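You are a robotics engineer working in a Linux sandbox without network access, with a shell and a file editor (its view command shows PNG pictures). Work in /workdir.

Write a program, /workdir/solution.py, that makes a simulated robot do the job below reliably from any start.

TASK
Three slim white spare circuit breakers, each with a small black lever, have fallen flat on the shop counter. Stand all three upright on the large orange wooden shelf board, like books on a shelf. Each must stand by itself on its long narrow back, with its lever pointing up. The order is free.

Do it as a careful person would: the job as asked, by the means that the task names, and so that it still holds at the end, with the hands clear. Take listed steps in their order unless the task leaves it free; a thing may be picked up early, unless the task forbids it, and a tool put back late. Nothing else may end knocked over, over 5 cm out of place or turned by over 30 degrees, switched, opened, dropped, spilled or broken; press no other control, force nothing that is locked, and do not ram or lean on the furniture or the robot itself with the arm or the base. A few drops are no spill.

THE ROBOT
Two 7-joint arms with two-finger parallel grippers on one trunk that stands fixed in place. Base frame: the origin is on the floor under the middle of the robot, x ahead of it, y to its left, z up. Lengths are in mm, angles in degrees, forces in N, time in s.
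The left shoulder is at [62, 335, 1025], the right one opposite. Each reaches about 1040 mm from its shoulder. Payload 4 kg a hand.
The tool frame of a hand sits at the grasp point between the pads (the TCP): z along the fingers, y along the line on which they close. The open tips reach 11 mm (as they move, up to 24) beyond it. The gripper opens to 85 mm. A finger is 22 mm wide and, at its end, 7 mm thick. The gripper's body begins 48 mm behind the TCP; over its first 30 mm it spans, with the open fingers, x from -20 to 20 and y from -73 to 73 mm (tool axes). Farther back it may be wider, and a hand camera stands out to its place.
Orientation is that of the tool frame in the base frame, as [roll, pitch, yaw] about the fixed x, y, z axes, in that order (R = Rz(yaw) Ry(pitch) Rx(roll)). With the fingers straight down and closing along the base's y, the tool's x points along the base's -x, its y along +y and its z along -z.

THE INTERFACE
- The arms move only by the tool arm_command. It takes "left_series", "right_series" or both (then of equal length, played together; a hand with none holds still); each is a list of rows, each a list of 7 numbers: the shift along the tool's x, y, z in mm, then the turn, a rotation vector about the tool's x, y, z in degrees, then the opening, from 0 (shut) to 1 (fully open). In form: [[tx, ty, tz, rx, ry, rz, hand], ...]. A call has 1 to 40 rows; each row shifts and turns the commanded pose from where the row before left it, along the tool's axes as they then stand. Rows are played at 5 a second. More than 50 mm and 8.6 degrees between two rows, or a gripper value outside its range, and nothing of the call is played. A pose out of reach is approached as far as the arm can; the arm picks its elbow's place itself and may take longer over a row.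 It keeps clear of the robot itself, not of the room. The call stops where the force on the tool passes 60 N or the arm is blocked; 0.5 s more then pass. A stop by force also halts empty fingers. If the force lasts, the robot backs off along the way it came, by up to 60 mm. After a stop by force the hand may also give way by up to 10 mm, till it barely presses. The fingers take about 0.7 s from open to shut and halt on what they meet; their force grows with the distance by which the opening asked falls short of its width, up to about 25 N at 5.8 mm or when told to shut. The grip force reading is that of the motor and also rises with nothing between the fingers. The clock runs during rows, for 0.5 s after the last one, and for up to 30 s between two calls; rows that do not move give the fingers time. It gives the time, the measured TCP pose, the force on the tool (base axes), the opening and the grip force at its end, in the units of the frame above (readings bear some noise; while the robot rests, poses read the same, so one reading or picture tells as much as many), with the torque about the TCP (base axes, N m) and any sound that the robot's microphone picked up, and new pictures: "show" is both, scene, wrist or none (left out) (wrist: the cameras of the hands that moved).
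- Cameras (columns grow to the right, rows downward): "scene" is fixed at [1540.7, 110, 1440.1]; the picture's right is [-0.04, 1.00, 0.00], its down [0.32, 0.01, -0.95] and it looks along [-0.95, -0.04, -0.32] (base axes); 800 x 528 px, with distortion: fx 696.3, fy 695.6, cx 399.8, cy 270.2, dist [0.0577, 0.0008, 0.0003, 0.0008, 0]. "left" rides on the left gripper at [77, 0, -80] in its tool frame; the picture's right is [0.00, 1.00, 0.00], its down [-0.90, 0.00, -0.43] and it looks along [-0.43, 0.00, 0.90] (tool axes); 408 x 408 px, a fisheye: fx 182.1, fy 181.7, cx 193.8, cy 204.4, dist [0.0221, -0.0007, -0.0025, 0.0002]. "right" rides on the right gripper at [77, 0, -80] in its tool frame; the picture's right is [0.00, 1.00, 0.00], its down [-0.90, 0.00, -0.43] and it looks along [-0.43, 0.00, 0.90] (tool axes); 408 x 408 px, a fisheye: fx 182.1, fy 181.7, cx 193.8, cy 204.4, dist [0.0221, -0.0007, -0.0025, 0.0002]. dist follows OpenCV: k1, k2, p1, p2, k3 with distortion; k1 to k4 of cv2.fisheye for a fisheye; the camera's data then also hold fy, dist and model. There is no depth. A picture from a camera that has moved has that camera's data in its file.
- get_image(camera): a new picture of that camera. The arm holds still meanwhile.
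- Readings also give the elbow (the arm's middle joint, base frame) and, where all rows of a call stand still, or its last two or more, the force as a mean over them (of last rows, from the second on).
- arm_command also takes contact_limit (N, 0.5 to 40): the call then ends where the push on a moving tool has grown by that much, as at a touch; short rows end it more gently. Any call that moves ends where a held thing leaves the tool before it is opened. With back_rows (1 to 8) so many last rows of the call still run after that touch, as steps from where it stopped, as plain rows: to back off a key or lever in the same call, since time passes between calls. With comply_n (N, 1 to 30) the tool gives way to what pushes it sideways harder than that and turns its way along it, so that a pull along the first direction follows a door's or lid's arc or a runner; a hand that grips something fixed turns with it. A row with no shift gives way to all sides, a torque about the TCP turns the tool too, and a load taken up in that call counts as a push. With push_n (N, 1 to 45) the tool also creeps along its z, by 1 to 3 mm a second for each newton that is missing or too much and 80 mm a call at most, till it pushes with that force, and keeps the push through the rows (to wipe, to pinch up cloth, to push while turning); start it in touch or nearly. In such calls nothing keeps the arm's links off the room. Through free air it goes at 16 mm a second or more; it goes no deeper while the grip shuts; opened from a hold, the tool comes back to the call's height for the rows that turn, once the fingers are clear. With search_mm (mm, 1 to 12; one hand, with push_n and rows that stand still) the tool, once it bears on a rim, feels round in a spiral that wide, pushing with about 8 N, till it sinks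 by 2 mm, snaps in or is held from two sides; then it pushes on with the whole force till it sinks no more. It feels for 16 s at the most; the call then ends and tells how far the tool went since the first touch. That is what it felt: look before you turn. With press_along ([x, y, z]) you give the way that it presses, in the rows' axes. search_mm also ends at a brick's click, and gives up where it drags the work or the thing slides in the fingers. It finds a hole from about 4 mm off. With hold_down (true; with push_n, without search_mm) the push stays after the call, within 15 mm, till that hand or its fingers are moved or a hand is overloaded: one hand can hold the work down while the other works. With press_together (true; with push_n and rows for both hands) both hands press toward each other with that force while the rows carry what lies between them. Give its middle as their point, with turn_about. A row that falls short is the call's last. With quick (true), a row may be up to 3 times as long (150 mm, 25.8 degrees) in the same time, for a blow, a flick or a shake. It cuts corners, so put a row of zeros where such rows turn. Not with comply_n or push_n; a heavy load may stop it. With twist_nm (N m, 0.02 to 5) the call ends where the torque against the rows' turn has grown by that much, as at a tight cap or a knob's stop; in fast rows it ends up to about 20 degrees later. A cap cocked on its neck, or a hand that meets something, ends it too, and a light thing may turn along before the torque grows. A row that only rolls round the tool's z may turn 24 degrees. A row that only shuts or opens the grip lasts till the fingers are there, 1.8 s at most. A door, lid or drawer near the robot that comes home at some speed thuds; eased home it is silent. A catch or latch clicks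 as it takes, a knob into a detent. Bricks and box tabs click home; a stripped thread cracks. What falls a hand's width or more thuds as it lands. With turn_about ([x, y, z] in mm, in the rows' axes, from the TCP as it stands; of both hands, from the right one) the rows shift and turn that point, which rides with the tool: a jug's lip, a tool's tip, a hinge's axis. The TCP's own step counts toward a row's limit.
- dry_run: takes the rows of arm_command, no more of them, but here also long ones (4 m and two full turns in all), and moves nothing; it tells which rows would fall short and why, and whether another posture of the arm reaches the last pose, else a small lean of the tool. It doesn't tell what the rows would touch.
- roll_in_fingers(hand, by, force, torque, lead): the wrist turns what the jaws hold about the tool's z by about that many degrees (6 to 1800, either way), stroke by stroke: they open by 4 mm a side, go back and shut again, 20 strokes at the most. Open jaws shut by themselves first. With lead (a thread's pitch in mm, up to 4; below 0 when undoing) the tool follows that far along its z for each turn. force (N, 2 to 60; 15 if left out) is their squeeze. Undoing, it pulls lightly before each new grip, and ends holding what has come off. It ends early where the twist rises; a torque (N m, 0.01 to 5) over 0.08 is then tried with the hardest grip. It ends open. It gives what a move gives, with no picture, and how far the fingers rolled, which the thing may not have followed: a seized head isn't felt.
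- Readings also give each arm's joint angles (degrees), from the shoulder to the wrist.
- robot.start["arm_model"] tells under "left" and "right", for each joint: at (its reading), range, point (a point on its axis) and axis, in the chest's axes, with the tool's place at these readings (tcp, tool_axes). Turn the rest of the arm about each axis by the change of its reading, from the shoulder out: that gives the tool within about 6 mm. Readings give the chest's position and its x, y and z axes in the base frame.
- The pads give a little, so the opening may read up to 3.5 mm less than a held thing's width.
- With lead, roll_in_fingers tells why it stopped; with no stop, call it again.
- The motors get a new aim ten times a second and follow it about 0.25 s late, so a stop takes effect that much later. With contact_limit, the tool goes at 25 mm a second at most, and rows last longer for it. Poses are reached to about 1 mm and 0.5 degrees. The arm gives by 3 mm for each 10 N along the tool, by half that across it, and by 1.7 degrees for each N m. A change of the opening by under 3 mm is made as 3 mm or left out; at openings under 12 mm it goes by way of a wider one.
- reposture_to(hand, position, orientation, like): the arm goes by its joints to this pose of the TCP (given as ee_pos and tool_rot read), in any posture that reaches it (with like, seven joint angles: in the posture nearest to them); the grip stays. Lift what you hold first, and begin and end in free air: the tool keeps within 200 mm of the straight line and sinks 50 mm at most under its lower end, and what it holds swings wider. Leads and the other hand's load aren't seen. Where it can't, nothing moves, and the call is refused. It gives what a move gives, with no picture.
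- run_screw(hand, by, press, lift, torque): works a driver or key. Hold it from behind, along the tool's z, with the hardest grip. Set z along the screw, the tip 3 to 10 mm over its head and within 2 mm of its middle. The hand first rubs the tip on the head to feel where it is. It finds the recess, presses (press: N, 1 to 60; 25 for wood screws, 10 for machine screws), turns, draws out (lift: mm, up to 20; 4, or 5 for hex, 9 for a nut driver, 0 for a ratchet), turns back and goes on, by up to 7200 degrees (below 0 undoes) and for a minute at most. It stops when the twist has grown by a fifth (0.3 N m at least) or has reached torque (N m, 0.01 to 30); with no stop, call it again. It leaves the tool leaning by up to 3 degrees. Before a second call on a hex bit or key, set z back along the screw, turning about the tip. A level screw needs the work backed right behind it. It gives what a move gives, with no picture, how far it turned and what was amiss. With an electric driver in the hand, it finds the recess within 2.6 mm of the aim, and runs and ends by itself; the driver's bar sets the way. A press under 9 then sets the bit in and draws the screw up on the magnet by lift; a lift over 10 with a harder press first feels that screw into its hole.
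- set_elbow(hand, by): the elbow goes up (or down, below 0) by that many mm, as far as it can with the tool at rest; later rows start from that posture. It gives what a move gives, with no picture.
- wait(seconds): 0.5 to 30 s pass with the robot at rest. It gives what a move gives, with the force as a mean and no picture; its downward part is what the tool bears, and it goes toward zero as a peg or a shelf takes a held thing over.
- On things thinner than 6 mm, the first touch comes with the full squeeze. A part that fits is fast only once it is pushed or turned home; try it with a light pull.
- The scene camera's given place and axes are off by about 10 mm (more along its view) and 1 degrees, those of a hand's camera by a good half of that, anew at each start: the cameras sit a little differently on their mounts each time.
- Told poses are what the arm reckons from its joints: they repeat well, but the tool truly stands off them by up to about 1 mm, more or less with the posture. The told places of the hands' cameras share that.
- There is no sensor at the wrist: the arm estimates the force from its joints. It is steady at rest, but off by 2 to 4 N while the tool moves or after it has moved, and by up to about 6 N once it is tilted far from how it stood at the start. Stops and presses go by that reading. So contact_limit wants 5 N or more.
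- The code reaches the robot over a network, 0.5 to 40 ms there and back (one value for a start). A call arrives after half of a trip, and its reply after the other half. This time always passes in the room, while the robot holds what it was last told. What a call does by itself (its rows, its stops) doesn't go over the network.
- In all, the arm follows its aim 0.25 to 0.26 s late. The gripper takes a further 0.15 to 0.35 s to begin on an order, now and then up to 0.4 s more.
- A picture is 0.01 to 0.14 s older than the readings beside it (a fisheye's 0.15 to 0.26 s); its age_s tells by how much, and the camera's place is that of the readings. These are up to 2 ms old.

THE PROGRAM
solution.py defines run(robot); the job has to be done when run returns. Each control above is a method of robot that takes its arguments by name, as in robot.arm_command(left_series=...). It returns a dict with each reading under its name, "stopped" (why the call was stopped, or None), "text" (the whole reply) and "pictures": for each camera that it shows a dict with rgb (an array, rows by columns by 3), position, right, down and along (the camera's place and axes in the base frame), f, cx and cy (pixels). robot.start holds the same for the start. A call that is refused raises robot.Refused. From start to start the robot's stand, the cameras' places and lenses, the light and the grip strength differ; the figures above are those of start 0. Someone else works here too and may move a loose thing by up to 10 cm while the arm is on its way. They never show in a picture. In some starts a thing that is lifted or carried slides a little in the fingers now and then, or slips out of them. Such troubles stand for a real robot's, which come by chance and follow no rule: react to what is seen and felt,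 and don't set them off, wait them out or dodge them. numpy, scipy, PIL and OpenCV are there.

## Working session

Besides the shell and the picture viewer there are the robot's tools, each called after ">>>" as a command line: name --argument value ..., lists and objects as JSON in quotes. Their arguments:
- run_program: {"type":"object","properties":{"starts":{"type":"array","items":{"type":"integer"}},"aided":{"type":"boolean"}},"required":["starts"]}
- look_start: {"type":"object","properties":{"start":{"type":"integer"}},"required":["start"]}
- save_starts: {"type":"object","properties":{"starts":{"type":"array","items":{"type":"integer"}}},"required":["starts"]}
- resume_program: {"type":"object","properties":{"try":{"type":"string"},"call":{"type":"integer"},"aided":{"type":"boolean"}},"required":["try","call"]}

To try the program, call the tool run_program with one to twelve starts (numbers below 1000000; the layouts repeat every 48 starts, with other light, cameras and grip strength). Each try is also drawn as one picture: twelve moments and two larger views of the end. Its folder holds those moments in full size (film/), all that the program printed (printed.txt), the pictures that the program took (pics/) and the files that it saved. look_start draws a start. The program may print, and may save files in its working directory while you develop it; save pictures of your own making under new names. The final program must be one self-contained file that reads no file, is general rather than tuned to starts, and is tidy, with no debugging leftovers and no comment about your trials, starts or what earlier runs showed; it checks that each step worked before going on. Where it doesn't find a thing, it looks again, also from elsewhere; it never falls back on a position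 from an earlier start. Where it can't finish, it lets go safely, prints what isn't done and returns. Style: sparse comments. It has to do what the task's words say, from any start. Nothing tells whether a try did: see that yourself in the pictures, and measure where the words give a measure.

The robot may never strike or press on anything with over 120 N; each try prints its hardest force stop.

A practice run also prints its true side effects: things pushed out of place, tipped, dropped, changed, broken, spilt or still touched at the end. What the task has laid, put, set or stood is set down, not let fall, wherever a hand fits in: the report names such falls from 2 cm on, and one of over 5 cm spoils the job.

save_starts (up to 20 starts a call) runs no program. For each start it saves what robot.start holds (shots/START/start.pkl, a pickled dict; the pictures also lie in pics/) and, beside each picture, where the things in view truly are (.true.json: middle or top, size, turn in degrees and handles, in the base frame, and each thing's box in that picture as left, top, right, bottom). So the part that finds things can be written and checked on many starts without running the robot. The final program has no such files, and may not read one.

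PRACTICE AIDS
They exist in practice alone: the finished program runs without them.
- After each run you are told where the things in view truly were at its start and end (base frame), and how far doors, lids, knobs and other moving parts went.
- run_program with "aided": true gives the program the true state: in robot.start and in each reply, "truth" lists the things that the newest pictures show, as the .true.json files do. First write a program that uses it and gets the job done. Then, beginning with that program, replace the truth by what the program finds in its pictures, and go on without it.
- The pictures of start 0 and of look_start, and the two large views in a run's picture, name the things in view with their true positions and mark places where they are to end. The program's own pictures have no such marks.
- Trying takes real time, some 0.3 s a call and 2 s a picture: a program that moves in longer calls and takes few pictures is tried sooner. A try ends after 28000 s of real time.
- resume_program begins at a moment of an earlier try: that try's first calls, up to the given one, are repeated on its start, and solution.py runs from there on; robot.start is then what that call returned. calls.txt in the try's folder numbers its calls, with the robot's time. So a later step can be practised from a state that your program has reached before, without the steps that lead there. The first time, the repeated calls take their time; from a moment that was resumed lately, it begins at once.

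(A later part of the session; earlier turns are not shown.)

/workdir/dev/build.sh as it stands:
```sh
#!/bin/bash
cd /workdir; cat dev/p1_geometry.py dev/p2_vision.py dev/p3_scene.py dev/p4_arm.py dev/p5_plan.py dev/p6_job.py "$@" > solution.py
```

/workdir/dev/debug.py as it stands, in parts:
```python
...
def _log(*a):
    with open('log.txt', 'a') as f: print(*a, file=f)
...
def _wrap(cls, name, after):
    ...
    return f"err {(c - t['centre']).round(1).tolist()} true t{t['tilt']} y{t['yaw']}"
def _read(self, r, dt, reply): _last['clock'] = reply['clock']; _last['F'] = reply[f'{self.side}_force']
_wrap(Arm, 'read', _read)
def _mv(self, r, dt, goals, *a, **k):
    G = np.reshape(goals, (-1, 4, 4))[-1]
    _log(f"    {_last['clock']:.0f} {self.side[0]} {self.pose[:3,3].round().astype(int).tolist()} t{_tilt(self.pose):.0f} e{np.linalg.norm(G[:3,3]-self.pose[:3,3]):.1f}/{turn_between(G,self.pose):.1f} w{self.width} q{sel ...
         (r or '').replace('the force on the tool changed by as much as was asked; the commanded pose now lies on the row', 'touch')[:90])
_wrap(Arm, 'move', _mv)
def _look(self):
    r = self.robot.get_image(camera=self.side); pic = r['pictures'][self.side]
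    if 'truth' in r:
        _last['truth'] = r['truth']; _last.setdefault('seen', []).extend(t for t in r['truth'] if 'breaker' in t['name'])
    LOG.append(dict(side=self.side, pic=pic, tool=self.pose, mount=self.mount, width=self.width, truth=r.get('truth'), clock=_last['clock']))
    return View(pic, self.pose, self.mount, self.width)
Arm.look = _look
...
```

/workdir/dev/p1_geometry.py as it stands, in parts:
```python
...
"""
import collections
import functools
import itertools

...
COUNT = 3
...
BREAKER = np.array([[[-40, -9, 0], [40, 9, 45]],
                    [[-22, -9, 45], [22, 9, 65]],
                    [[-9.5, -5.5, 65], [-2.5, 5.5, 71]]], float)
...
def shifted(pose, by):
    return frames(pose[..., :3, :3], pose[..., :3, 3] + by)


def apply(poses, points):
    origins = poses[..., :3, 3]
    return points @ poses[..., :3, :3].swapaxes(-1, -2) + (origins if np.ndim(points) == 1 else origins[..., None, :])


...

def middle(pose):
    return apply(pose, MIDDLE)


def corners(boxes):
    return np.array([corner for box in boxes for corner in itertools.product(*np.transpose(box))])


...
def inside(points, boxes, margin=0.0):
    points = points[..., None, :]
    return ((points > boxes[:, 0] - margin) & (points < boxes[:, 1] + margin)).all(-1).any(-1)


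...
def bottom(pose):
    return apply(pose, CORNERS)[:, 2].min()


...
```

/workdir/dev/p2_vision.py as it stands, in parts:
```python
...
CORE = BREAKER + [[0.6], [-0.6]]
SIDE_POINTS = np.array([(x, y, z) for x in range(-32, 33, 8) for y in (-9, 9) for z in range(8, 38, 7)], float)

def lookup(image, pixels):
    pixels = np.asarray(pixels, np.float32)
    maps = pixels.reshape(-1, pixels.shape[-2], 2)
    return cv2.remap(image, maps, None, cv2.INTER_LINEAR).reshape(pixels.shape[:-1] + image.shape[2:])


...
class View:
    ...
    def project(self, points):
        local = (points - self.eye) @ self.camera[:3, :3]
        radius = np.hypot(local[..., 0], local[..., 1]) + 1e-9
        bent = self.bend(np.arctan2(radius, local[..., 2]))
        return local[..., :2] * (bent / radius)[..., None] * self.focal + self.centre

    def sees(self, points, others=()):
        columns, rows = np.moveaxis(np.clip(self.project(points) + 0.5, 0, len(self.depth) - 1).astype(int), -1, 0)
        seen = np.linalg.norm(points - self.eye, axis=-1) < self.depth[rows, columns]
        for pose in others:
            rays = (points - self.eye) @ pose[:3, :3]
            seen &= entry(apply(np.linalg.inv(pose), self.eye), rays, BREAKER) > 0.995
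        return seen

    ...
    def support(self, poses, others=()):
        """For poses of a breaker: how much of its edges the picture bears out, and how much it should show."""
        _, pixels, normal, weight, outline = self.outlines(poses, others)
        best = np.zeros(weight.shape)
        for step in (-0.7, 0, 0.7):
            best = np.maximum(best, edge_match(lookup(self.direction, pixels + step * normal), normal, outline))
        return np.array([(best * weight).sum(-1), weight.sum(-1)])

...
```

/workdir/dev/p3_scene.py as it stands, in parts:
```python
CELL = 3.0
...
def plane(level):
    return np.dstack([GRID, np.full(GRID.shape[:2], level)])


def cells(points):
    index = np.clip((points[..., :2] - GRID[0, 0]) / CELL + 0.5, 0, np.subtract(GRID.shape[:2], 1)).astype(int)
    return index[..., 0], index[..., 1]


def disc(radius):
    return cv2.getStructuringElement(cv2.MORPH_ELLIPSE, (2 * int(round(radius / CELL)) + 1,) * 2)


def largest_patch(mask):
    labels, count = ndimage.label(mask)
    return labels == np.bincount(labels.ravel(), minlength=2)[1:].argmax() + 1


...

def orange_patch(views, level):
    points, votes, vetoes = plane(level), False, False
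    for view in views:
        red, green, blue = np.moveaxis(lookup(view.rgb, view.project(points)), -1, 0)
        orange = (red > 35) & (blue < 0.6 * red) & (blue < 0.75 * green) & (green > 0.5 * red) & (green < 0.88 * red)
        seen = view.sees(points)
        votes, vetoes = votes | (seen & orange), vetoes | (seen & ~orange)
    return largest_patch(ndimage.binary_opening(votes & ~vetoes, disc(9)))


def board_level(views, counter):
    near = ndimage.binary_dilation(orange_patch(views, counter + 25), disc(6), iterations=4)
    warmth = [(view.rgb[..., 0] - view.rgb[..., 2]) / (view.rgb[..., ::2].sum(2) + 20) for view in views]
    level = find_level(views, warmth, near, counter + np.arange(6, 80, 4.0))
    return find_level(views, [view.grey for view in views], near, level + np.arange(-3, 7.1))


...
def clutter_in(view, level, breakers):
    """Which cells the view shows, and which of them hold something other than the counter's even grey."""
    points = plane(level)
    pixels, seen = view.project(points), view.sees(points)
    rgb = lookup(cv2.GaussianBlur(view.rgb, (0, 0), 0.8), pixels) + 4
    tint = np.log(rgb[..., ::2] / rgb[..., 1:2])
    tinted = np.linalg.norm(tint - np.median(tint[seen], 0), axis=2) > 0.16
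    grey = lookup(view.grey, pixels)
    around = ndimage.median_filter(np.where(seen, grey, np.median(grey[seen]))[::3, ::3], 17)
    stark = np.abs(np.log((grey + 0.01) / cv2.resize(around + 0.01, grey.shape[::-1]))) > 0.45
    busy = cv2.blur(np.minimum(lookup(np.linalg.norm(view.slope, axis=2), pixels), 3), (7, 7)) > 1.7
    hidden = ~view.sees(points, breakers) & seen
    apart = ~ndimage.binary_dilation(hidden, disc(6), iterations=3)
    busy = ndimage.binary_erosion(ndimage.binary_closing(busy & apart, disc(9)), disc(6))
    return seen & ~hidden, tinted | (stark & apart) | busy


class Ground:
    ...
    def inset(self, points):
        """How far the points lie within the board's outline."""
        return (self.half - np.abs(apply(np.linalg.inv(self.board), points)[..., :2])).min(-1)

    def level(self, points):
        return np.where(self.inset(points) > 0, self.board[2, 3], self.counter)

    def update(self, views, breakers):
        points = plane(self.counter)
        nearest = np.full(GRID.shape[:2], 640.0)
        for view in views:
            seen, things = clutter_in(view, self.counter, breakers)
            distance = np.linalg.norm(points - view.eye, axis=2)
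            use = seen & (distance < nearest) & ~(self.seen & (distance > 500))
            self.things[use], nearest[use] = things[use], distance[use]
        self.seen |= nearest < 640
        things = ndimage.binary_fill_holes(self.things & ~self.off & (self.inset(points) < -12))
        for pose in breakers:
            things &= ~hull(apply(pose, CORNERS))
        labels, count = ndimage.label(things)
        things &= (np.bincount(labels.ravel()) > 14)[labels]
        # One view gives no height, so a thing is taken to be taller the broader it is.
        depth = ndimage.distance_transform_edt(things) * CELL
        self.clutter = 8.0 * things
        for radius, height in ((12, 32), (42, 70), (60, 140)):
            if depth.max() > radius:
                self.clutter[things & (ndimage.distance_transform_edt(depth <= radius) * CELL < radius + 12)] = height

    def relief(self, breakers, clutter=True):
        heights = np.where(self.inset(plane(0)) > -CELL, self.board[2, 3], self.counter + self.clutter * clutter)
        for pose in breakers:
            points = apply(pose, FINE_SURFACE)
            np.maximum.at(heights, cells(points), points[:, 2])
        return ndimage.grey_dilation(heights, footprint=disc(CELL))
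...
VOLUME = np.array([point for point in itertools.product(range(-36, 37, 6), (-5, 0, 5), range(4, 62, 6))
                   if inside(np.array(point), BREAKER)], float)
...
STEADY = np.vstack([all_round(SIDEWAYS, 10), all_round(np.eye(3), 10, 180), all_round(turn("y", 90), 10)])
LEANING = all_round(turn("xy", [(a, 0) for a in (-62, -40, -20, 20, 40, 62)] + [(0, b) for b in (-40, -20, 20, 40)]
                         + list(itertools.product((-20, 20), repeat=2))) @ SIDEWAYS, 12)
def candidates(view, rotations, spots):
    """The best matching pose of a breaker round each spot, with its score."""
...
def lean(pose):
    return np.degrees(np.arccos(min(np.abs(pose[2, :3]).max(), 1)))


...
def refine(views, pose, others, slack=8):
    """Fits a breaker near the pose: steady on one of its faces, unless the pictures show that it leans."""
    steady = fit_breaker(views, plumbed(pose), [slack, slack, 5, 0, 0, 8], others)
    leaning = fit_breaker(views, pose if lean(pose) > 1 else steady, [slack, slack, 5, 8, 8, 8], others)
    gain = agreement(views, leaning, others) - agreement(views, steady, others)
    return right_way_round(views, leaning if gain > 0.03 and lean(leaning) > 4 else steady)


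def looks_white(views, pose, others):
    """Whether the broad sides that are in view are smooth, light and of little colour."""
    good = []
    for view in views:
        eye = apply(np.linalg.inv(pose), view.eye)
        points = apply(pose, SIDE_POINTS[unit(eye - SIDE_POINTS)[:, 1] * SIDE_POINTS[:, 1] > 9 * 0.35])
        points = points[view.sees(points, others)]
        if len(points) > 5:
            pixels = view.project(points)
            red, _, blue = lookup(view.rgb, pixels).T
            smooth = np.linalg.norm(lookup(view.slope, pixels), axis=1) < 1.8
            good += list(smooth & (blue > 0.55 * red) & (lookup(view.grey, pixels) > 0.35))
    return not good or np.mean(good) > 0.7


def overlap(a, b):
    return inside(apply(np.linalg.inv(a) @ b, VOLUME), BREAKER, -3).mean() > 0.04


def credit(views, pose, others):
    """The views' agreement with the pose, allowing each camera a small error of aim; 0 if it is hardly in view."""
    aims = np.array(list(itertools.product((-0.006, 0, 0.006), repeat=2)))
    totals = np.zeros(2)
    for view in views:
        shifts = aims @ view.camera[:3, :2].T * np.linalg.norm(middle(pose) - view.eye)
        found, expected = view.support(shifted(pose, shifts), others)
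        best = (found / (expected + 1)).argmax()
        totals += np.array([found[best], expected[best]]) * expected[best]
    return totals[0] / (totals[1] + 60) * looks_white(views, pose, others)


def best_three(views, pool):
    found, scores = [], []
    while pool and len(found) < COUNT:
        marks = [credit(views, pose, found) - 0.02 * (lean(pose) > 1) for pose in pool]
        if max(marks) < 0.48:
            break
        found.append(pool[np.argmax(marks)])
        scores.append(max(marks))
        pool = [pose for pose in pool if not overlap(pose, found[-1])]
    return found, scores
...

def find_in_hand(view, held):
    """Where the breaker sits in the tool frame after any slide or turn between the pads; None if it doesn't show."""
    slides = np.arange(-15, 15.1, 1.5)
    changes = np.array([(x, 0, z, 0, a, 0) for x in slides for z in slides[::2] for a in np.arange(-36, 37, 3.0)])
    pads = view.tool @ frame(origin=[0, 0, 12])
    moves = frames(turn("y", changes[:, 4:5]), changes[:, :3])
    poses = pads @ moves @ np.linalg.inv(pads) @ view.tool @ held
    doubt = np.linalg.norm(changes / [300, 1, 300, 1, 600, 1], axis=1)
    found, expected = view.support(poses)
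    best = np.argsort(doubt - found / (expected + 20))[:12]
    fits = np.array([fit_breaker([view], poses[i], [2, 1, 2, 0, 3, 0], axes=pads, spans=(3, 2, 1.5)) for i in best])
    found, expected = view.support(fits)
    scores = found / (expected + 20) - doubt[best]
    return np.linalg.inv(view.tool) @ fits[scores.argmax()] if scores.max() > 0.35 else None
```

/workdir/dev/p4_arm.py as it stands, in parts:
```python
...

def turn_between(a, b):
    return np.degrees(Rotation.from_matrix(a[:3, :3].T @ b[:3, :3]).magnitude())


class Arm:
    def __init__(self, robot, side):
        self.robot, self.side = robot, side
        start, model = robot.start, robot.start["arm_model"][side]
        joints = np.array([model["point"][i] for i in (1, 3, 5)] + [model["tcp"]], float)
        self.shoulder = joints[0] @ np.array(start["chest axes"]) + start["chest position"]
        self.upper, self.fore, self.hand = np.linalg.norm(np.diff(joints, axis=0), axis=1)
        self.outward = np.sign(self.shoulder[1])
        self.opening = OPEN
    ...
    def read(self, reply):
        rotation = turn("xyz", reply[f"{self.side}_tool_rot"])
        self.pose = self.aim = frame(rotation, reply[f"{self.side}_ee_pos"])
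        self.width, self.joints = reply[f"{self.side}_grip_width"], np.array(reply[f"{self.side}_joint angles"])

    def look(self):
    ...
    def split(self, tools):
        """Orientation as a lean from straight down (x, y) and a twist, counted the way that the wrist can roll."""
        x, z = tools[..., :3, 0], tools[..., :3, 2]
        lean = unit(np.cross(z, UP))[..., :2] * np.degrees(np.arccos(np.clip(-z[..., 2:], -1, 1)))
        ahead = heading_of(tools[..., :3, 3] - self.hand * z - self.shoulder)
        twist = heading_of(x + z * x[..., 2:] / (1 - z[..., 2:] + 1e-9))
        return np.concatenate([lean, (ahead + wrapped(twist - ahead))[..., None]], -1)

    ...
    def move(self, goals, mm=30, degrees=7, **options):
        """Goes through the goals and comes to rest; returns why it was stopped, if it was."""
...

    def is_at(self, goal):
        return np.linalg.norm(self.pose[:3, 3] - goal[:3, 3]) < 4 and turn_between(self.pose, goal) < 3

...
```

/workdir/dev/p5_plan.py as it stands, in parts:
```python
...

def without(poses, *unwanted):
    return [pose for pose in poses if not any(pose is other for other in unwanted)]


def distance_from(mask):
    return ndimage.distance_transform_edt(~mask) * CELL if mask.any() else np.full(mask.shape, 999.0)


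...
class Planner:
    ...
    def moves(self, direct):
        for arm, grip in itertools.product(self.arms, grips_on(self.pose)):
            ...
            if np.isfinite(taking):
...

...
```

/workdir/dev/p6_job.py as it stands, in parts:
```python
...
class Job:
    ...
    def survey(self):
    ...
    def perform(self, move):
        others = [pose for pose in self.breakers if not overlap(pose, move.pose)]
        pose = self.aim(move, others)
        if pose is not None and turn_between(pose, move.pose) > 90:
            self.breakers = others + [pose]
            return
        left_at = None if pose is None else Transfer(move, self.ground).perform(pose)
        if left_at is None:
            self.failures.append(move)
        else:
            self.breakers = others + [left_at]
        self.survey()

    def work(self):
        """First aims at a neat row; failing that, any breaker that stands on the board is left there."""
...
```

```bash
cd /workdir && python - <<'E'
p='dev/p2_vision.py'; s=open(p).read()
i=s.index("SIDE_POINTS = "); s=s[:i]+s[s.index("\n",i)+1:]
open(p,'w').write(s)
p='dev/p5_plan.py'; s=open(p).read()
old=s[s.index("def without"):s.index("def distance_from")]
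s=s.replace(old,'')
open(p,'w').write(s)
p='dev/p1_geometry.py'; s=open(p).read()
s=s.replace("def middle(pose):",old+'''def turn_between(a, b):
    return np.degrees(Rotation.from_matrix(a[:3, :3].T @ b[:3, :3]).magnitude())


def middle(pose):''')
s=s.replace("def corners(boxes):",'''def apart(a, b):
    return np.linalg.norm(middle(a) - middle(b))


def corners(boxes):''')
open(p,'w').write(s)
p='dev/p4_arm.py'; s=open(p).read()
old=s[s.index("def turn_between"):s.index("class Arm")]
s=s.replace(old,'')
s=s.replace('''    def is_at(self, goal):''','''    def raise_elbow(self):
        """Undoes the sideways drift of the elbow that builds up over many moves."""
        with contextlib.suppress(self.robot.Refused):
            self.read(self.robot.set_elbow(hand=self.side, by=200))

    def is_at(self, goal):''')
s=s.replace('''        self.width, self.joints = reply[f"{self.side}_grip_width"], np.array(reply[f"{self.side}_joint angles"])
''','''        self.width = reply[f"{self.side}_grip_width"]
''')
open(p,'w').write(s)
p='dev/p1_geometry.py'; s=open(p).read()
s=s.replace("import collections\n","import collections\nimport contextlib\n")
open(p,'w').write(s)

p='dev/p3_scene.py'; s=open(p).read()
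old=s[s.index("def orange_patch"):s.index("def board_level")]
new='''def orange_or_not(views, level, breakers=()):
    """The cells that some view shows orange, and those that some view shows otherwise."""
    points, votes, vetoes = plane(level), False, False
    for view in views:
        red, green, blue = np.moveaxis(lookup(view.rgb, view.project(points)), -1, 0)
        orange = (red > 35) & (blue < 0.6 * red) & (blue < 0.75 * green) & (green > 0.5 * red) & (green < 0.88 * red)
        seen = view.sees(points, breakers)
        votes, vetoes = votes | (seen & orange), vetoes | (seen & ~orange)
    return votes, vetoes


def orange_patch(views, level):
    votes, vetoes = orange_or_not(views, level)
    return largest_patch(ndimage.binary_opening(votes & ~vetoes, disc(9)))


'''
s=s.replace(old,new)
s=s.replace('''    apart = ~ndimage.binary_dilation(hidden, disc(6), iterations=3)
    busy = ndimage.binary_erosion(ndimage.binary_closing(busy & apart, disc(9)), disc(6))
    return seen & ~hidden, tinted | (stark & apart) | busy''','''    clear = ~ndimage.binary_dilation(hidden, disc(6), iterations=3)
    busy = ndimage.binary_erosion(ndimage.binary_closing(busy & clear, disc(9)), disc(6))
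    return seen & ~hidden, tinted | (stark & clear) | busy''')
s=s.replace(''' < radius + 12)] = height

    def relief(self, breakers, clutter=True):
        heights = np.where(self.inset(plane(0)) > -CELL, self.board[2, 3], self.counter + self.clutter * clutter)
''',''' < radius + 12)] = height
        votes, vetoes = orange_or_not(views, self.board[2, 3], breakers)
        self.clutter[ndimage.binary_opening(vetoes & ~votes & (self.inset(points) > 8), disc(6))] = 70

    def relief(self, breakers, clutter=True):
        heights = np.where(self.inset(plane(0)) > -CELL, self.board[2, 3], self.counter) + self.clutter * clutter
''')
old=s[s.index("def looks_white"):s.index("def find_in_hand")]
new='''def looks_white(views, pose, others):
    """Whether the pictures are light and of little colour where the breaker would be."""
    points, good = apply(pose, VOLUME), []
    for view in views:
        pixels = view.project(points)
        red, _, blue = lookup(view.rgb, pixels).T
        good += list(((blue > 0.58 * red) & (lookup(view.grey, pixels) > 0.3))[view.sees(points, others)])
    return len(good) > 20 and np.mean(good) > 0.8


def overlap(a, b):
    return inside(apply(np.linalg.inv(a) @ b, VOLUME), BREAKER, -3).mean() > 0.04


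def credit(views, pose, others):
    """The views' agreement with the pose, less the edges it would hide on the others; each camera may aim a bit off."""
    aims = np.array(list(itertools.product((-0.006, 0, 0.006), repeat=2)))
    totals = np.zeros(2)
    for view in views:
        shifts = aims @ view.camera[:3, :2].T * np.linalg.norm(middle(pose) - view.eye)
        found, expected = view.support(shifted(pose, shifts), others)
        best = (found / (expected + 1)).argmax()
        hidden = sum(view.support(other, without(others, other))[0]
                     - view.support(other, [*without(others, other), pose])[0]
                     for other in others if apart(pose, other) < 120)
        totals += np.array([found[best] - hidden, expected[best]]) * expected[best]
    return totals[0] / (totals[1] + 60) * looks_white(views, pose, others)


def best_three(views, pool):
    """Picks breakers, the clearest first, from pairs of a pose and how much is in its favour beforehand."""
    found, scores = [], []
    while pool and len(found) < COUNT:
        marks = [credit(views, pose, found) + favour for pose, favour in pool]
        if max(marks) < 0.48:
            break
        found.append(pool[np.argmax(marks)][0])
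        scores.append(max(marks))
        pool = [(pose, favour) for pose, favour in pool if not overlap(pose, found[-1])]
    return found, scores


def find_breakers(views, ground, expected):
    """Looks for the breakers where they are expected, then all over, and at last leaning on something too."""
    def weighed(poses):
        for pose in poses:
            gap = bottom(pose) - ground.level(middle(pose))
            if gap < 26 and bottom(pose) > ground.counter - 12 and not ground.off[cells(middle(pose))]:
                unmoved = any(apart(pose, old) < 8 and abs(pose[:3, 1:3].T @ old[:3, 1:3]).trace() > 1.98
                              for old in expected)
                yield pose, 0.1 * unmoved - 0.04 * (lean(pose) > 1 or abs(gap) > 8 or pose[2, 2] < -0.9)

    spots = plane(0)[10::20, 10::20][~ground.off[10::20, 10::20]]
    spots[:, 2] = ground.level(spots)
    pool = list(weighed(refine(views, pose, without(expected, pose)) for pose in expected))
    found, scores = best_three(views, pool)
    for rotations in (STEADY, LEANING):
        sure = [pose for pose, score in zip(found, scores) if score > 0.56 + 0.04 * bool(expected)]
        if len(sure) == COUNT:
            break
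        guesses = [guess for view in views for guess in candidates(
            view, rotations, spots[view.sees(spots) & (np.linalg.norm(spots - view.eye, axis=1) < 500)])]
        guesses = [pose for _, pose in sorted(guesses, key=lambda guess: -guess[0])[:300]
                   if looks_white(views, pose, ()) and not any(overlap(pose, other) for other in sure)]
        pool += weighed(refine(views, pose, sure) for pose in guesses[:70])
        found, scores = best_three(views, pool)
    return found


'''
s=s.replace(old,new)
open(p,'w').write(s)
p='dev/p6_job.py'; s=open(p).read()
s=s.replace('''            self.breakers = others + [left_at]
        self.survey()
''','''            self.breakers = others + [left_at]
        self.survey()
        move.arm.raise_elbow()
''')
open(p,'w').write(s)
p='dev/debug.py'; s=open(p).read()
s=s.replace("def _read(self, r, dt, reply): ","def _read(self, r, dt, reply): self.joints = np.array(reply[f'{self.side}_joint angles']); self.elbow = reply[f'{self.side}_elbow']; ")
s=s.replace("_wrap(Arm, 'move', _mv)","""_wrap(Arm, 'move', _mv)
_wrap(Arm, 'raise_elbow', lambda self, r, dt: _mv(self, 'elbow ' + str(self.elbow), dt, self.pose))
_b3 = best_three
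def best_three(views, pool):
    found, scores = _b3(views, pool)
    _log('  scores', np.round(scores, 2).tolist(), 'of', len(pool))
    return found, scores""")
open(p,'w').write(s)
E
dev/build.sh dev/debug.py
```

```text
(no output)
```

>>> run_program --starts '[1,2,6,8]' --aided true

```text
start 1: the program ran to its end; ended at 287 s after 138 calls; force stops 0; side effects: none; picture: runs/010_start1/film.png
truly, at the start (base frame, mm): spare breaker middle [800.0, -56.0, 1069.0], turned -90.0 degrees; veneered shelf board middle [748.0, 355.0, 1084.0], turned -130.0 degrees; spare breaker middle [750.0, -196.0, 1069.0], turned -90.0 degrees; spare breaker middle [600.0, -236.0, 1069.0], turned -90.0 degrees; drill bit middle [548.0, 173.0, 1063.0], turned -160.0 degrees; screw case middle [514.0, 3.0, 1074.0], turned -130.0 degrees; drill bit middle [611.0, 125.0, 1063.0], turned -130.0 degrees; bit pack middle [643.0, -6.0, 1065.0], turned -125.0 degrees; wire coil middle [545.0, -475.0, 1085.0], turned -70.0 degrees
truly, at the end (base frame, mm): spare breaker middle [654.0, 250.0, 1128.0], turned 49.0 degrees; veneered shelf board middle [748.0, 355.0, 1084.0], turned -130.0 degrees; spare breaker middle [677.0, 276.0, 1128.0], turned 49.0 degrees; spare breaker middle [700.0, 302.0, 1128.0], turned 49.0 degrees; screw bag middle [539.0, 582.0, 1080.0], turned -125.0 degrees; wall plug bag middle [683.0, 585.0, 1107.0], turned -130.0 degrees; plywood offcut middle [746.0, 367.0, 1068.0], turned -132.0 degrees; bit pack middle [643.0, -6.0, 1065.0], turned -125.0 degrees; wire coil middle [545.0, -475.0, 1085.0], turned -70.0 degrees; screw case middle [514.0, 3.0, 1074.0], turned -130.0 degrees; drill bit middle [548.0, 173.0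, 1063.0], turned -160.0 degrees; first bar clamp release middle [626.0, 702.0, 1072.0], slid to -0.0 (shut 0.0, open 5.0); drill bit middle [611.0, 125.0, 1063.0], turned -130.0 degrees; first bar clamp jaw middle [613.0, 741.0, 1072.0], slid to 0.0 (shut -44.0, open 130.0); knotted carrier bag middle [720.0, -540.0, 1122.0], turned -110.0 degrees; bar clamp middle [614.0, 701.0, 1072.0], turned -152.0 degrees
truly, parts that move: first bar clamp release slides from 0 (shut) to 5 (open) mm: -0 at the start, -0 to -0 on the way, -0 at the end; first bar clamp jaw slides from -44 (shut) to 130 (open) mm: 0 at the start, 0 to 0 on the way, 0 at the end; first bar clamp trigger turns from 0 (shut) to 20 (open) degrees: -0 at the start, -0 to -0 on the way, -0 at the end
All three breakers stand on the board.

start 2: the program ran to its end; ended at 434 s after 199 calls; force stops 0; side effects: none; picture: runs/010_start2/film.png
truly, at the start (base frame, mm): spare breaker middle [800.0, -156.0, 1069.0], turned -90.0 degrees; veneered shelf board middle [748.0, 255.0, 1084.0], turned -130.0 degrees; spare breaker middle [750.0, -296.0, 1069.0], turned -90.0 degrees; spare breaker middle [600.0, -336.0, 1069.0], turned -90.0 degrees; drill bit middle [548.0, 73.0, 1063.0], turned -160.0 degrees; screw case middle [514.0, -97.0, 1074.0], turned -130.0 degrees; drill bit middle [611.0, 25.0, 1063.0], turned -130.0 degrees; bit pack middle [642.0, -106.0, 1065.0], turned -125.0 degrees
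truly, at the end (base frame, mm): spare breaker middle [682.0, 174.0, 1128.0], turned 50.0 degrees; veneered shelf board middle [748.0, 255.0, 1084.0], turned -130.0 degrees; spare breaker middle [660.0, 147.0, 1128.0], turned 50.0 degrees; spare breaker middle [703.0, 200.0, 1128.0], turned 51.0 degrees; screw bag middle [539.0, 482.0, 1080.0], turned -125.0 degrees; wall plug bag middle [683.0, 485.0, 1107.0], turned -130.0 degrees; screw case middle [514.0, -97.0, 1074.0], turned -130.0 degrees; bit pack middle [642.0, -106.0, 1065.0], turned -125.0 degrees; first bar clamp release middle [626.0, 602.0, 1072.0], slid to -0.0 (shut 0.0, open 5.0); first bar clamp jaw middle [613.0, 641.0, 1072.0], slid to 0.0 (shut -44.0, open 130.0); bar clamp middle [614.0, 601.0, 1072.0], turned -152.0 degrees; drill bit middle [611.0, 25.0, 1063.0], turned -130.0 degrees; first bar clamp trigger middle [610.0, 695.0, 1072.0], turned to -0.0 degrees (shut 0.0, open 20.0); carpenter pencil middle [500.0, 685.0, 1063.0], turned -102.0 degrees; drill bit middle [548.0, 73.0, 1063.0], turned -160.0 degrees; tool belt middle [864.0, 554.0, 1122.0], turned -132.0 degrees
truly, parts that move: first bar clamp release slides from 0 (shut) to 5 (open) mm: -0 at the start, -0 to -0 on the way, -0 at the end; first bar clamp jaw slides from -44 (shut) to 130 (open) mm: 0 at the start, 0 to 0 on the way, 0 at the end; first bar clamp trigger turns from 0 (shut) to 20 (open) degrees: -0 at the start, -0 to -0 on the way, -0 at the end
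All three breakers stand on the board.

start 6: the program ran to its end; ended at 359 s after 160 calls; force stops 0; side effects: none; picture: runs/010_start6/film.png
truly, at the start (base frame, mm): spare breaker middle [800.0, -156.0, 1069.0], turned -90.0 degrees; veneered shelf board middle [748.0, 255.0, 1084.0], turned -130.0 degrees; spare breaker middle [750.0, -296.0, 1069.0], turned -90.0 degrees; spare breaker middle [600.0, -336.0, 1069.0], turned -90.0 degrees; drill bit middle [548.0, 73.0, 1063.0], turned -160.0 degrees; screw case middle [514.0, -97.0, 1074.0], turned -130.0 degrees; drill bit middle [611.0, 25.0, 1063.0], turned -130.0 degrees; bit pack middle [642.0, -106.0, 1065.0], turned -125.0 degrees
truly, at the end (base frame, mm): spare breaker middle [659.0, 147.0, 1128.0], turned 50.0 degrees; veneered shelf board middle [748.0, 255.0, 1084.0], turned -130.0 degrees; spare breaker middle [681.0, 175.0, 1128.0], turned 50.0 degrees; spare breaker middle [703.0, 203.0, 1128.0], turned -129.0 degrees; screw bag middle [539.0, 482.0, 1080.0], turned -125.0 degrees; wall plug bag middle [683.0, 485.0, 1107.0], turned -130.0 degrees; screw case middle [514.0, -97.0, 1074.0], turned -130.0 degrees; bit pack middle [642.0, -106.0, 1065.0], turned -125.0 degrees; first bar clamp release middle [626.0, 602.0, 1072.0], slid to -0.0 (shut 0.0, open 5.0); first bar clamp jaw middle [613.0, 641.0, 1072.0], slid to 0.0 (shut -44.0, open 130.0); bar clamp middle [614.0, 601.0, 1072.0], turned -152.0 degrees; carpenter pencil middle [500.0, 685.0, 1063.0], turned -102.0 degrees; first bar clamp trigger middle [610.0, 695.0, 1072.0], turned to -0.0 degrees (shut 0.0, open 20.0); drill bit middle [611.0, 25.0, 1063.0], turned -130.0 degrees; drill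 bit middle [548.0, 73.0, 1063.0], turned -160.0 degrees; tool belt middle [864.0, 554.0, 1122.0], turned -132.0 degrees
truly, parts that move: first bar clamp release slides from 0 (shut) to 5 (open) mm: -0 at the start, -0 to -0 on the way, -0 at the end; first bar clamp jaw slides from -44 (shut) to 130 (open) mm: 0 at the start, 0 to 0 on the way, 0 at the end; first bar clamp trigger turns from 0 (shut) to 20 (open) degrees: -0 at the start, -0 to -0 on the way, -0 at the end
All three breakers stand on the board.

start 8: the program ran to its end; ended at 366 s after 144 calls; force stops 0; side effects: none; picture: runs/010_start8/film.png
truly, at the start (base frame, mm): spare breaker middle [850.0, -106.0, 1069.0], turned -90.0 degrees; veneered shelf board middle [798.0, 305.0, 1084.0], turned -130.0 degrees; spare breaker middle [800.0, -246.0, 1069.0], turned -90.0 degrees; spare breaker middle [650.0, -286.0, 1069.0], turned -90.0 degrees; screw case middle [564.0, -47.0, 1074.0], turned -130.0 degrees; drill bit middle [598.0, 123.0, 1063.0], turned -160.0 degrees; drill bit middle [661.0, 75.0, 1063.0], turned -130.0 degrees; bit pack middle [693.0, -56.0, 1065.0], turned -125.0 degrees
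truly, at the end (base frame, mm): spare breaker middle [708.0, 194.0, 1128.0], turned 50.0 degrees; veneered shelf board middle [798.0, 305.0, 1084.0], turned -130.0 degrees; spare breaker middle [730.0, 222.0, 1128.0], turned 51.0 degrees; spare breaker middle [753.0, 251.0, 1128.0], turned 51.0 degrees; screw bag middle [589.0, 532.0, 1080.0], turned -125.0 degrees; wall plug bag middle [733.0, 535.0, 1107.0], turned -130.0 degrees; screw case middle [564.0, -47.0, 1074.0], turned -130.0 degrees; bit pack middle [693.0, -56.0, 1065.0], turned -125.0 degrees; first bar clamp release middle [676.0, 652.0, 1072.0], slid to -0.0 (shut 0.0, open 5.0); plywood offcut middle [796.0, 317.0, 1068.0], turned -132.0 degrees; first bar clamp jaw middle [663.0, 691.0, 1072.0], slid to 0.0 (shut -44.0, open 130.0); wire coil middle [595.0, -525.0, 1085.0], turned -70.0 degrees; drill bit middle [598.0, 123.0, 1063.0], turned -160.0 degrees; bar clamp middle [664.0, 651.0, 1072.0], turned -152.0 degrees; drill bit middle [661.0, 75.0, 1063.0], turned -130.0 degrees; first bar clamp trigger middle [661.0, 745.0, 1072.0], turned to -0.0 degrees (shut 0.0, open 20.0)
truly, parts that move: first bar clamp release slides from 0 (shut) to 5 (open) mm: -0 at the start, -0 to -0 on the way, -0 at the end; first bar clamp jaw slides from -44 (shut) to 130 (open) mm: 0 at the start, 0 to 0 on the way, 0 at the end; first bar clamp trigger turns from 0 (shut) to 20 (open) degrees: -0 at the start, -0 to -0 on the way, -0 at the end
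All three breakers stand on the board.
```

```bash
cd /workdir && cat > dev/show.sh <<'E'
#!/bin/bash
for r in "$@"; do echo "== $r"; grep -E '^(SURVEY|MOVE|NO MOVE|  MISHAP|  AIM|  SEAT|  THOROUGH|  scores|  B )' /workdir/runs/$r/log.txt | sed -E 's/ board \[.*//; s/ lean0//g; s/\.0,/,/g' | awk '/^  B /{ split($0,a,"err "); gsub(/[][,]/,"",a[2]); split(a[2],e," "); if (e[1]^2+e[2]^2+e[3]^2>16 || $0~/lean/) print; next} {print}' | cut -c1-190; done
E
chmod +x dev/show.sh; dev/show.sh 010_start2 010_start6; grep elbow runs/010_start2/log.txt | cut -c1-150
```

```text
== 010_start2
  scores [] of 0
  scores [0.73, 0.65, 0.64] of 64
SURVEY #3 15s counter 1061.5
MOVE 6s done0 c8.6 right w65 q0.7 tilt 15>15 cam 0.3>0.3 | flat+ [600.8, -330.5, 1070.5] h-90 b1061.5 > flat+ [618, -264, 1070.5] h-105 b1061.5
  AIM #4 flat+ [600.5, -330.8, 1070.4] h-90 b1061.4 err [0.5, -0.8, 1.4] true t90 y-90.0
  scores [0.83, 0.74, 0.74] of 3
SURVEY #7 2s counter 1061.5
MOVE 1s done0 c5.3 right w44 q1.3 tilt 30>60 cam -0.5>0.9 | flat+ [618.1, -265.4, 1070.5] h-105 b1061.5 > up+ [702, 201, 1120.9] h-130 b1090.9
  AIM #8 flat+ [617.8, -264, 1068.1] h-105 b1059.1 err [0.2, 0.3, -0.9] true t90 y-105.0
  MISHAP deliver stopped in row 14 (right hand): the held thing left the tool; the commanded pose is now the measured one
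  scores [0.75, 0.74] of 3
  scores [0.75, 0.74, 0.69] of 62
SURVEY #11 9s counter 1060.3
MOVE 0s done0 c0.7 left w18 q0.7 tilt 30>30 cam 0.5>0.5 | up+ [678.2, 180, 1120.9] h-132 b1090.9 > up+ [702.8, 200.4, 1120.9] h-130 b1090.9
  AIM #12 up+ [678.2, 180.6, 1122.9] h-132 b1092.9 err [0.2, -0.4, 0.9] true t0 y48.0
  SEAT #13 up+ [683.5, 177.4, 1141.3] h-130 b1111.1 err [0.5, 0.5, 2.3] true t0 y50.0
  SEAT #14 up+ [703.4, 199.9, 1124.4] h-129 lean1 b1093.9 err [0.3, -0, 2.4] true t0 y51.0
  scores [0.76, 0.75, 0.73] of 3
SURVEY #17 2s counter 1060.3
MOVE 3s done1 c8.7 right w65 q0.8 tilt 30>30 cam 0.5>0.5 | flat+ [750.4, -290.4, 1069.3] h-90 b1060.3 > flat+ [690, -264, 1069.3] h-105 b1060.3
  AIM #18 none ['[800, -156, 1069.0] y-90.0 t90 [1060, 1078.0]', '[763, -394, 1069.0] y-92.0 t90 [1060, 1078.0]', '[703, 200, 1128.0] y51.0 t0 [1092, 1164.0]']
  scores [0.77, 0.75] of 3
  scores [0.77, 0.75, 0.62] of 63
SURVEY #21 8s counter 1060.3
MOVE 3s done1 c8.7 right w65 q0.9 tilt 45>45 cam 0.7>0.7 | flat+ [802.1, -151.8, 1069.3] h-90 b1060.3 > flat+ [762, -168, 1069.3] h-120 b1060.3
  AIM #22 flat+ [799.4, -150.9, 1069.5] h-90 b1060.5 err [-0.6, -0.9, 0.5] true t90 y-90.0
  scores [0.75, 0.73, 0.71] of 3
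SURVEY #25 2s counter 1060.4
MOVE 0s done1 c5.5 right w44 q1.3 tilt 45>45 cam -0.7>0.7 | flat+ [763.1, -169.5, 1069.4] h-121 b1060.4 > up+ [680.9, 171.6, 1120.9] h-129 b1090.9
  AIM #26 flat+ [761.6, -169.9, 1068.2] h-121 b1059.2 err [-0.4, -1.1, -0.8] true t90 y-79.0
  MISHAP deliver stopped in row 7 (right hand): the held thing left the tool; the commanded pose is now the measured one
  scores [0.75, 0.7] of 3
  scores [0.75, 0.7, 0.64] of 61
SURVEY #29 9s counter 1059.8
MOVE 0s done1 c5.9 right w44 q1.3 tilt 45>45 cam -0.7>0.7 | flat+ [776.4, -146.3, 1068.8] h-106 b1059.8 > up+ [680.5, 172.1, 1120.9] h-130 b1090.9
  AIM #30 flat+ [775.7, -144.3, 1067.7] h-105 b1058.7 err [0.2, 0.9, -1.3] true t90 y-105.0
  MISHAP deliver stopped in row 8 (right hand): the held thing left the tool; the commanded pose is now the measured one
  scores [0.76, 0.73] of 3
  scores [0.76, 0.73, 0.64] of 62
SURVEY #33 8s counter 1059.2
MOVE 3s done1 c8.7 right w65 q0.9 tilt 45>45 cam 0.7>0.7 | flat+ [791.5, -102.6, 1068.2] h-82 b1059.2 > flat+ [786, -120, 1068.2] h-120 b1059.2
  AIM #34 flat+ [788.5, -101, 1069.4] h-81 b1060.4 err [-0.6, -0.9, 0.4] true t90 y-81.0
  scores [0.76, 0.73, 0.7] of 3
SURVEY #37 2s counter 1059.8
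MOVE 0s done1 c5.5 right w44 q1.3 tilt 45>45 cam -0.7>0.7 | flat+ [787.7, -120.9, 1068.8] h-120 b1059.8 > up+ [680.4, 172.1, 1120.9] h-130 b1090.9
  AIM #38 flat+ [786, -122, 1069.2] h-119 b1060.2 err [-0.9, -1.2, 0.2] true t90 y-120.0
  SEAT #39 up+ [662.5, 148.6, 1136.7] h-130 lean1 b1106.5 err [-0.5, -1.4, -0.3] true t3 y50.0
  SEAT #40 up+ [679.6, 172, 1122.7] h-130 b1092.5 err [-1.4, -1, 0.7] true t3 y50.0
  scores [0.73, 0.72, 0.68] of 3
SURVEY #43 2s counter 1060.0
MOVE 1s done2 c8.9 right w65 q0.8 tilt 30>30 cam 0.5>0.5 | flat+ [764.8, -389.2, 1069.0] h-92 b1060.0 > flat+ [690, -264, 1069.0] h-105 b1060.0
  AIM #44 flat+ [763.4, -388.6, 1069.8] h-92 b1060.8 err [0.2, -0.6, 0.8] true t90 y-92.0
  scores [0.77, 0.73, 0.68] of 3
SURVEY #47 2s counter 1060.4
MOVE 0s done2 c5.3 right w44 q1.3 tilt 45>45 cam -0.7>0.7 | flat+ [690.4, -264.1, 1069.4] h-105 b1060.4 > up+ [659.2, 146.2, 1120.9] h-130 b1090.9
  AIM #48 flat+ [690.4, -263.1, 1067.8] h-105 b1058.8 err [-0.2, 0.1, -1.2] true t90 y-105.0
  SEAT #49 up+ [642, 125.1, 1139.2] h-130 lean1 b1108.9 err [0.1, -0.8, -0.8] true t1 y50.0
  SEAT #50 up+ [658.1, 145.7, 1121.7] h-130 lean1 b1091.4 err [-0.9, -1.3, -1.3] true t2 y50.0
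  scores [0.71, 0.68, 0.65] of 3
SURVEY #53 2s counter 1059.6
== 010_start6
  scores [] of 0
  scores [0.7, 0.61, 0.59] of 65
SURVEY #3 15s counter 1060.8
MOVE 6s done0 c8.6 right w65 q0.7 tilt 15>15 cam 0.3>0.3 | flat+ [601.6, -331.5, 1069.8] h-91 b1060.8 > flat+ [618, -264, 1069.8] h-105 b1060.8
  AIM #4 flat+ [600.7, -330.4, 1069.9] h-90 b1060.9 err [0.7, -0.4, 0.9] true t90 y-90.0
  scores [0.8, 0.72, 0.69] of 3
SURVEY #7 2s counter 1060.8
MOVE 1s done0 c5.3 right w44 q1.3 tilt 30>60 cam -0.5>0.9 | flat+ [619.3, -264.5, 1069.8] h-105 b1060.8 > up+ [703.5, 202.2, 1122.9] h-130 b1092.9
  AIM #8 flat+ [617.8, -263.9, 1068.3] h-106 b1059.3 err [0.2, 0.3, -0.7] true t90 y-105.0
  MISHAP deliver stopped in row 10 (right hand): the held thing left the tool; the commanded pose is now the measured one
  scores [0.72, 0.71] of 2
  scores [0.72, 0.71, 0.69] of 62
SURVEY #11 8s counter 1060.1
MOVE 1s done0 c7.8 right w80 q3.7 tilt 45>45 cam -0.7>0.7 | flat+ [722.8, -215.2, 1069.1] h-110 b1060.1 > up+ [703.9, 201.7, 1122.9] h-130 b1092.9
  AIM #12 flat+ [721.3, -215.7, 1068.7] h-110 b1059.7 err [-0.8, -0.3, -0.3] true t90 y-129.0
  SEAT #13 up+ [686, 178.6, 1142.0] h-130 b1111.9 err [-4, -3.4, 3.0] true t23 y43.0
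  SEAT #14 up+ [703.1, 202.3, 1125.9] h-129 lean1 b1095.5 err [-4, -3.7, 2.9] true t23 y43.0
  scores [0.72, 0.66] of 3
  scores [0.72, 0.67, 0.66] of 67
SURVEY #17 8s counter 1059.9
MOVE 1s done0 c1.5 left w44 q1.3 tilt 30>60 cam 0.5>-0.9 | flat- [698.2, 193, 1101.9] h-137 b1092.9 > up+ [703.9, 201.8, 1122.9] h50 b1092.9
  AIM #18 flat- [697.1, 192.3, 1103.8] h-137 b1094.8 err [-0.3, -0.8, 2.8] true t90 y13.0
  SEAT #19 up+ [686.8, 178.7, 1150.5] h50 lean1 b1120.3 err [-0.2, -1.4, 1.5] true t0 y-129.0
  SEAT #20 up+ [704.1, 202, 1124.1] h50 lean1 b1093.8 err [1, -1.1, 2.1] true t0 y-129.0
  scores [0.77, 0.71, 0.68] of 3
SURVEY #23 2s counter 1059.9
MOVE 3s done1 c8.8 right w65 q0.8 tilt 30>30 cam 0.5>0.5 | flat+ [751.4, -290.6, 1068.9] h-90 b1059.9 > flat+ [666, -264, 1068.9] h-105 b1059.9
  AIM #24 flat+ [750.2, -290.3, 1069.4] h-90 b1060.4 err [0.1, -0.3, 0.4] true t90 y-90.0
  scores [0.79, 0.77, 0.69] of 3
SURVEY #27 2s counter 1060.2
MOVE 0s done1 c5.3 right w44 q1.3 tilt 45>45 cam -0.7>0.7 | flat+ [666.7, -264.1, 1069.2] h-105 b1060.2 > up+ [681.2, 175, 1122.9] h-130 b1092.9
  AIM #28 flat+ [665.7, -264.1, 1068.1] h-105 b1059.1 err [0.1, 0.1, -0.9] true t90 y-105.0
  SEAT #29 up+ [661.5, 151.9, 1138.1] h-130 lean1 b1107.9 err [-0.5, 1, -3.9] true t0 y50.0
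  SEAT #30 up+ [680.9, 174.8, 1119.5] h-130 b1089.4 err [-0.1, 0.8, -2.5] true t1 y50.0
  scores [0.74, 0.7, 0.7] of 3
SURVEY #33 2s counter 1059.7
MOVE 1s done2 c8.7 right w65 q0.9 tilt 45>45 cam 0.7>0.7 | flat+ [801.1, -150.3, 1068.7] h-90 b1059.7 > flat+ [762, -168, 1068.7] h-120 b1059.7
  AIM #34 flat+ [799.5, -150.9, 1069.7] h-90 b1060.7 err [-0.5, -0.9, 0.7] true t90 y-90.0
  scores [0.75, 0.74, 0.69] of 3
SURVEY #37 2s counter 1060.2
MOVE 0s done2 c5.5 right w44 q1.3 tilt 45>45 cam -0.7>0.7 | flat+ [764.1, -168.2, 1069.2] h-121 b1060.2 > up+ [659.2, 147, 1122.9] h-130 b1092.9
  AIM #38 flat+ [762.4, -170.2, 1068.3] h-121 b1059.3 err [-0.7, -2.3, -0.7] true t90 y-79.0
  SEAT #39 up+ [642.3, 126.8, 1134.8] h-129 lean3 b1104.2 err [-0.5, 0.1, 1.8] true t3 y51.0
  SEAT #40 up+ [659.5, 147.1, 1122.1] h-130 b1091.9 err [-0.6, 0, 0.1] true t1 y50.0
  scores [0.72, 0.65, 0.68] of 3
SURVEY #43 2s counter 1059.7
    63 r [560, -230, 1282] t18 e0.0/0.0 w85.3 q[31, 21, 36, 42, -13, 103, -4] F[-0.9, -0.2, -0.3] elbow [192.9, -255.9, 1417.0]
    111 r [559, -230, 1282] t18 e0.0/0.0 w85.3 q[32, 21, 38, 41, -14, 103, -4] F[0.3, 0.2, -0.3] elbow [196.0, -254.0, 1416.0]
    146 l [561, 430, 1284] t30 e0.0/0.0 w85.3 q[-17, 19, 18, 48, -34, 100, 58] F[0.2, 1.2, 0.3] elbow [189.0, 374.0, 1422.9]
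    168 r [560, -230, 1282] t18 e0.0/0.0 w85.3 q[32, 21, 37, 41, -14, 103, -4] F[0.2, 0.2, 1.8] elbow [195.0, -255.2, 1416.0]
    202 r [561, -231, 1282] t18 e0.0/0.0 w85.3 q[21, 20, 15, 40, -2, 102, -9] F[0.1, -0.8, 0.0] elbow [197.8, -284.0, 1420.1]
    242 r [560, -230, 1283] t18 e0.0/0.0 w85.3 q[20, 20, 12, 40, -1, 103, -9] F[0.1, 0.1, -0.1] elbow [200.0, -286.0, 1418.8]
    279 r [560, -230, 1282] t18 e0.0/0.0 w85.3 q[21, 20, 15, 40, -3, 103, -9] F[1.4, -0.5, 0.5] elbow [199.1, -283.9, 1419.2]
    314 r [560, -230, 1282] t18 e0.0/0.0 w85.3 q[23, 20, 20, 40, -5, 103, -8] F[0.3, 0.1, -0.3] elbow [199.1, -276.2, 1418.0]
    358 r [560, -230, 1281] t18 e0.0/0.0 w85.3 q[28, 20, 30, 42, -10, 102, -5] F[-0.7, 1.6, 0.4] elbow [194.0, -264.9, 1417.9]
    390 r [561, -230, 1281] t18 e0.0/0.0 w85.3 q[30, 21, 33, 41, -12, 102, -4] F[0.6, 0.4, 0.8] elbow [195.2, -260.8, 1416.9]
    434 r [559, -230, 1282] t18 e0.0/0.0 w85.3 q[32, 21, 38, 41, -14, 103, -3] F[1.4, -0.4, -0.5] elbow [195.0, -252.9, 1415.8]
```

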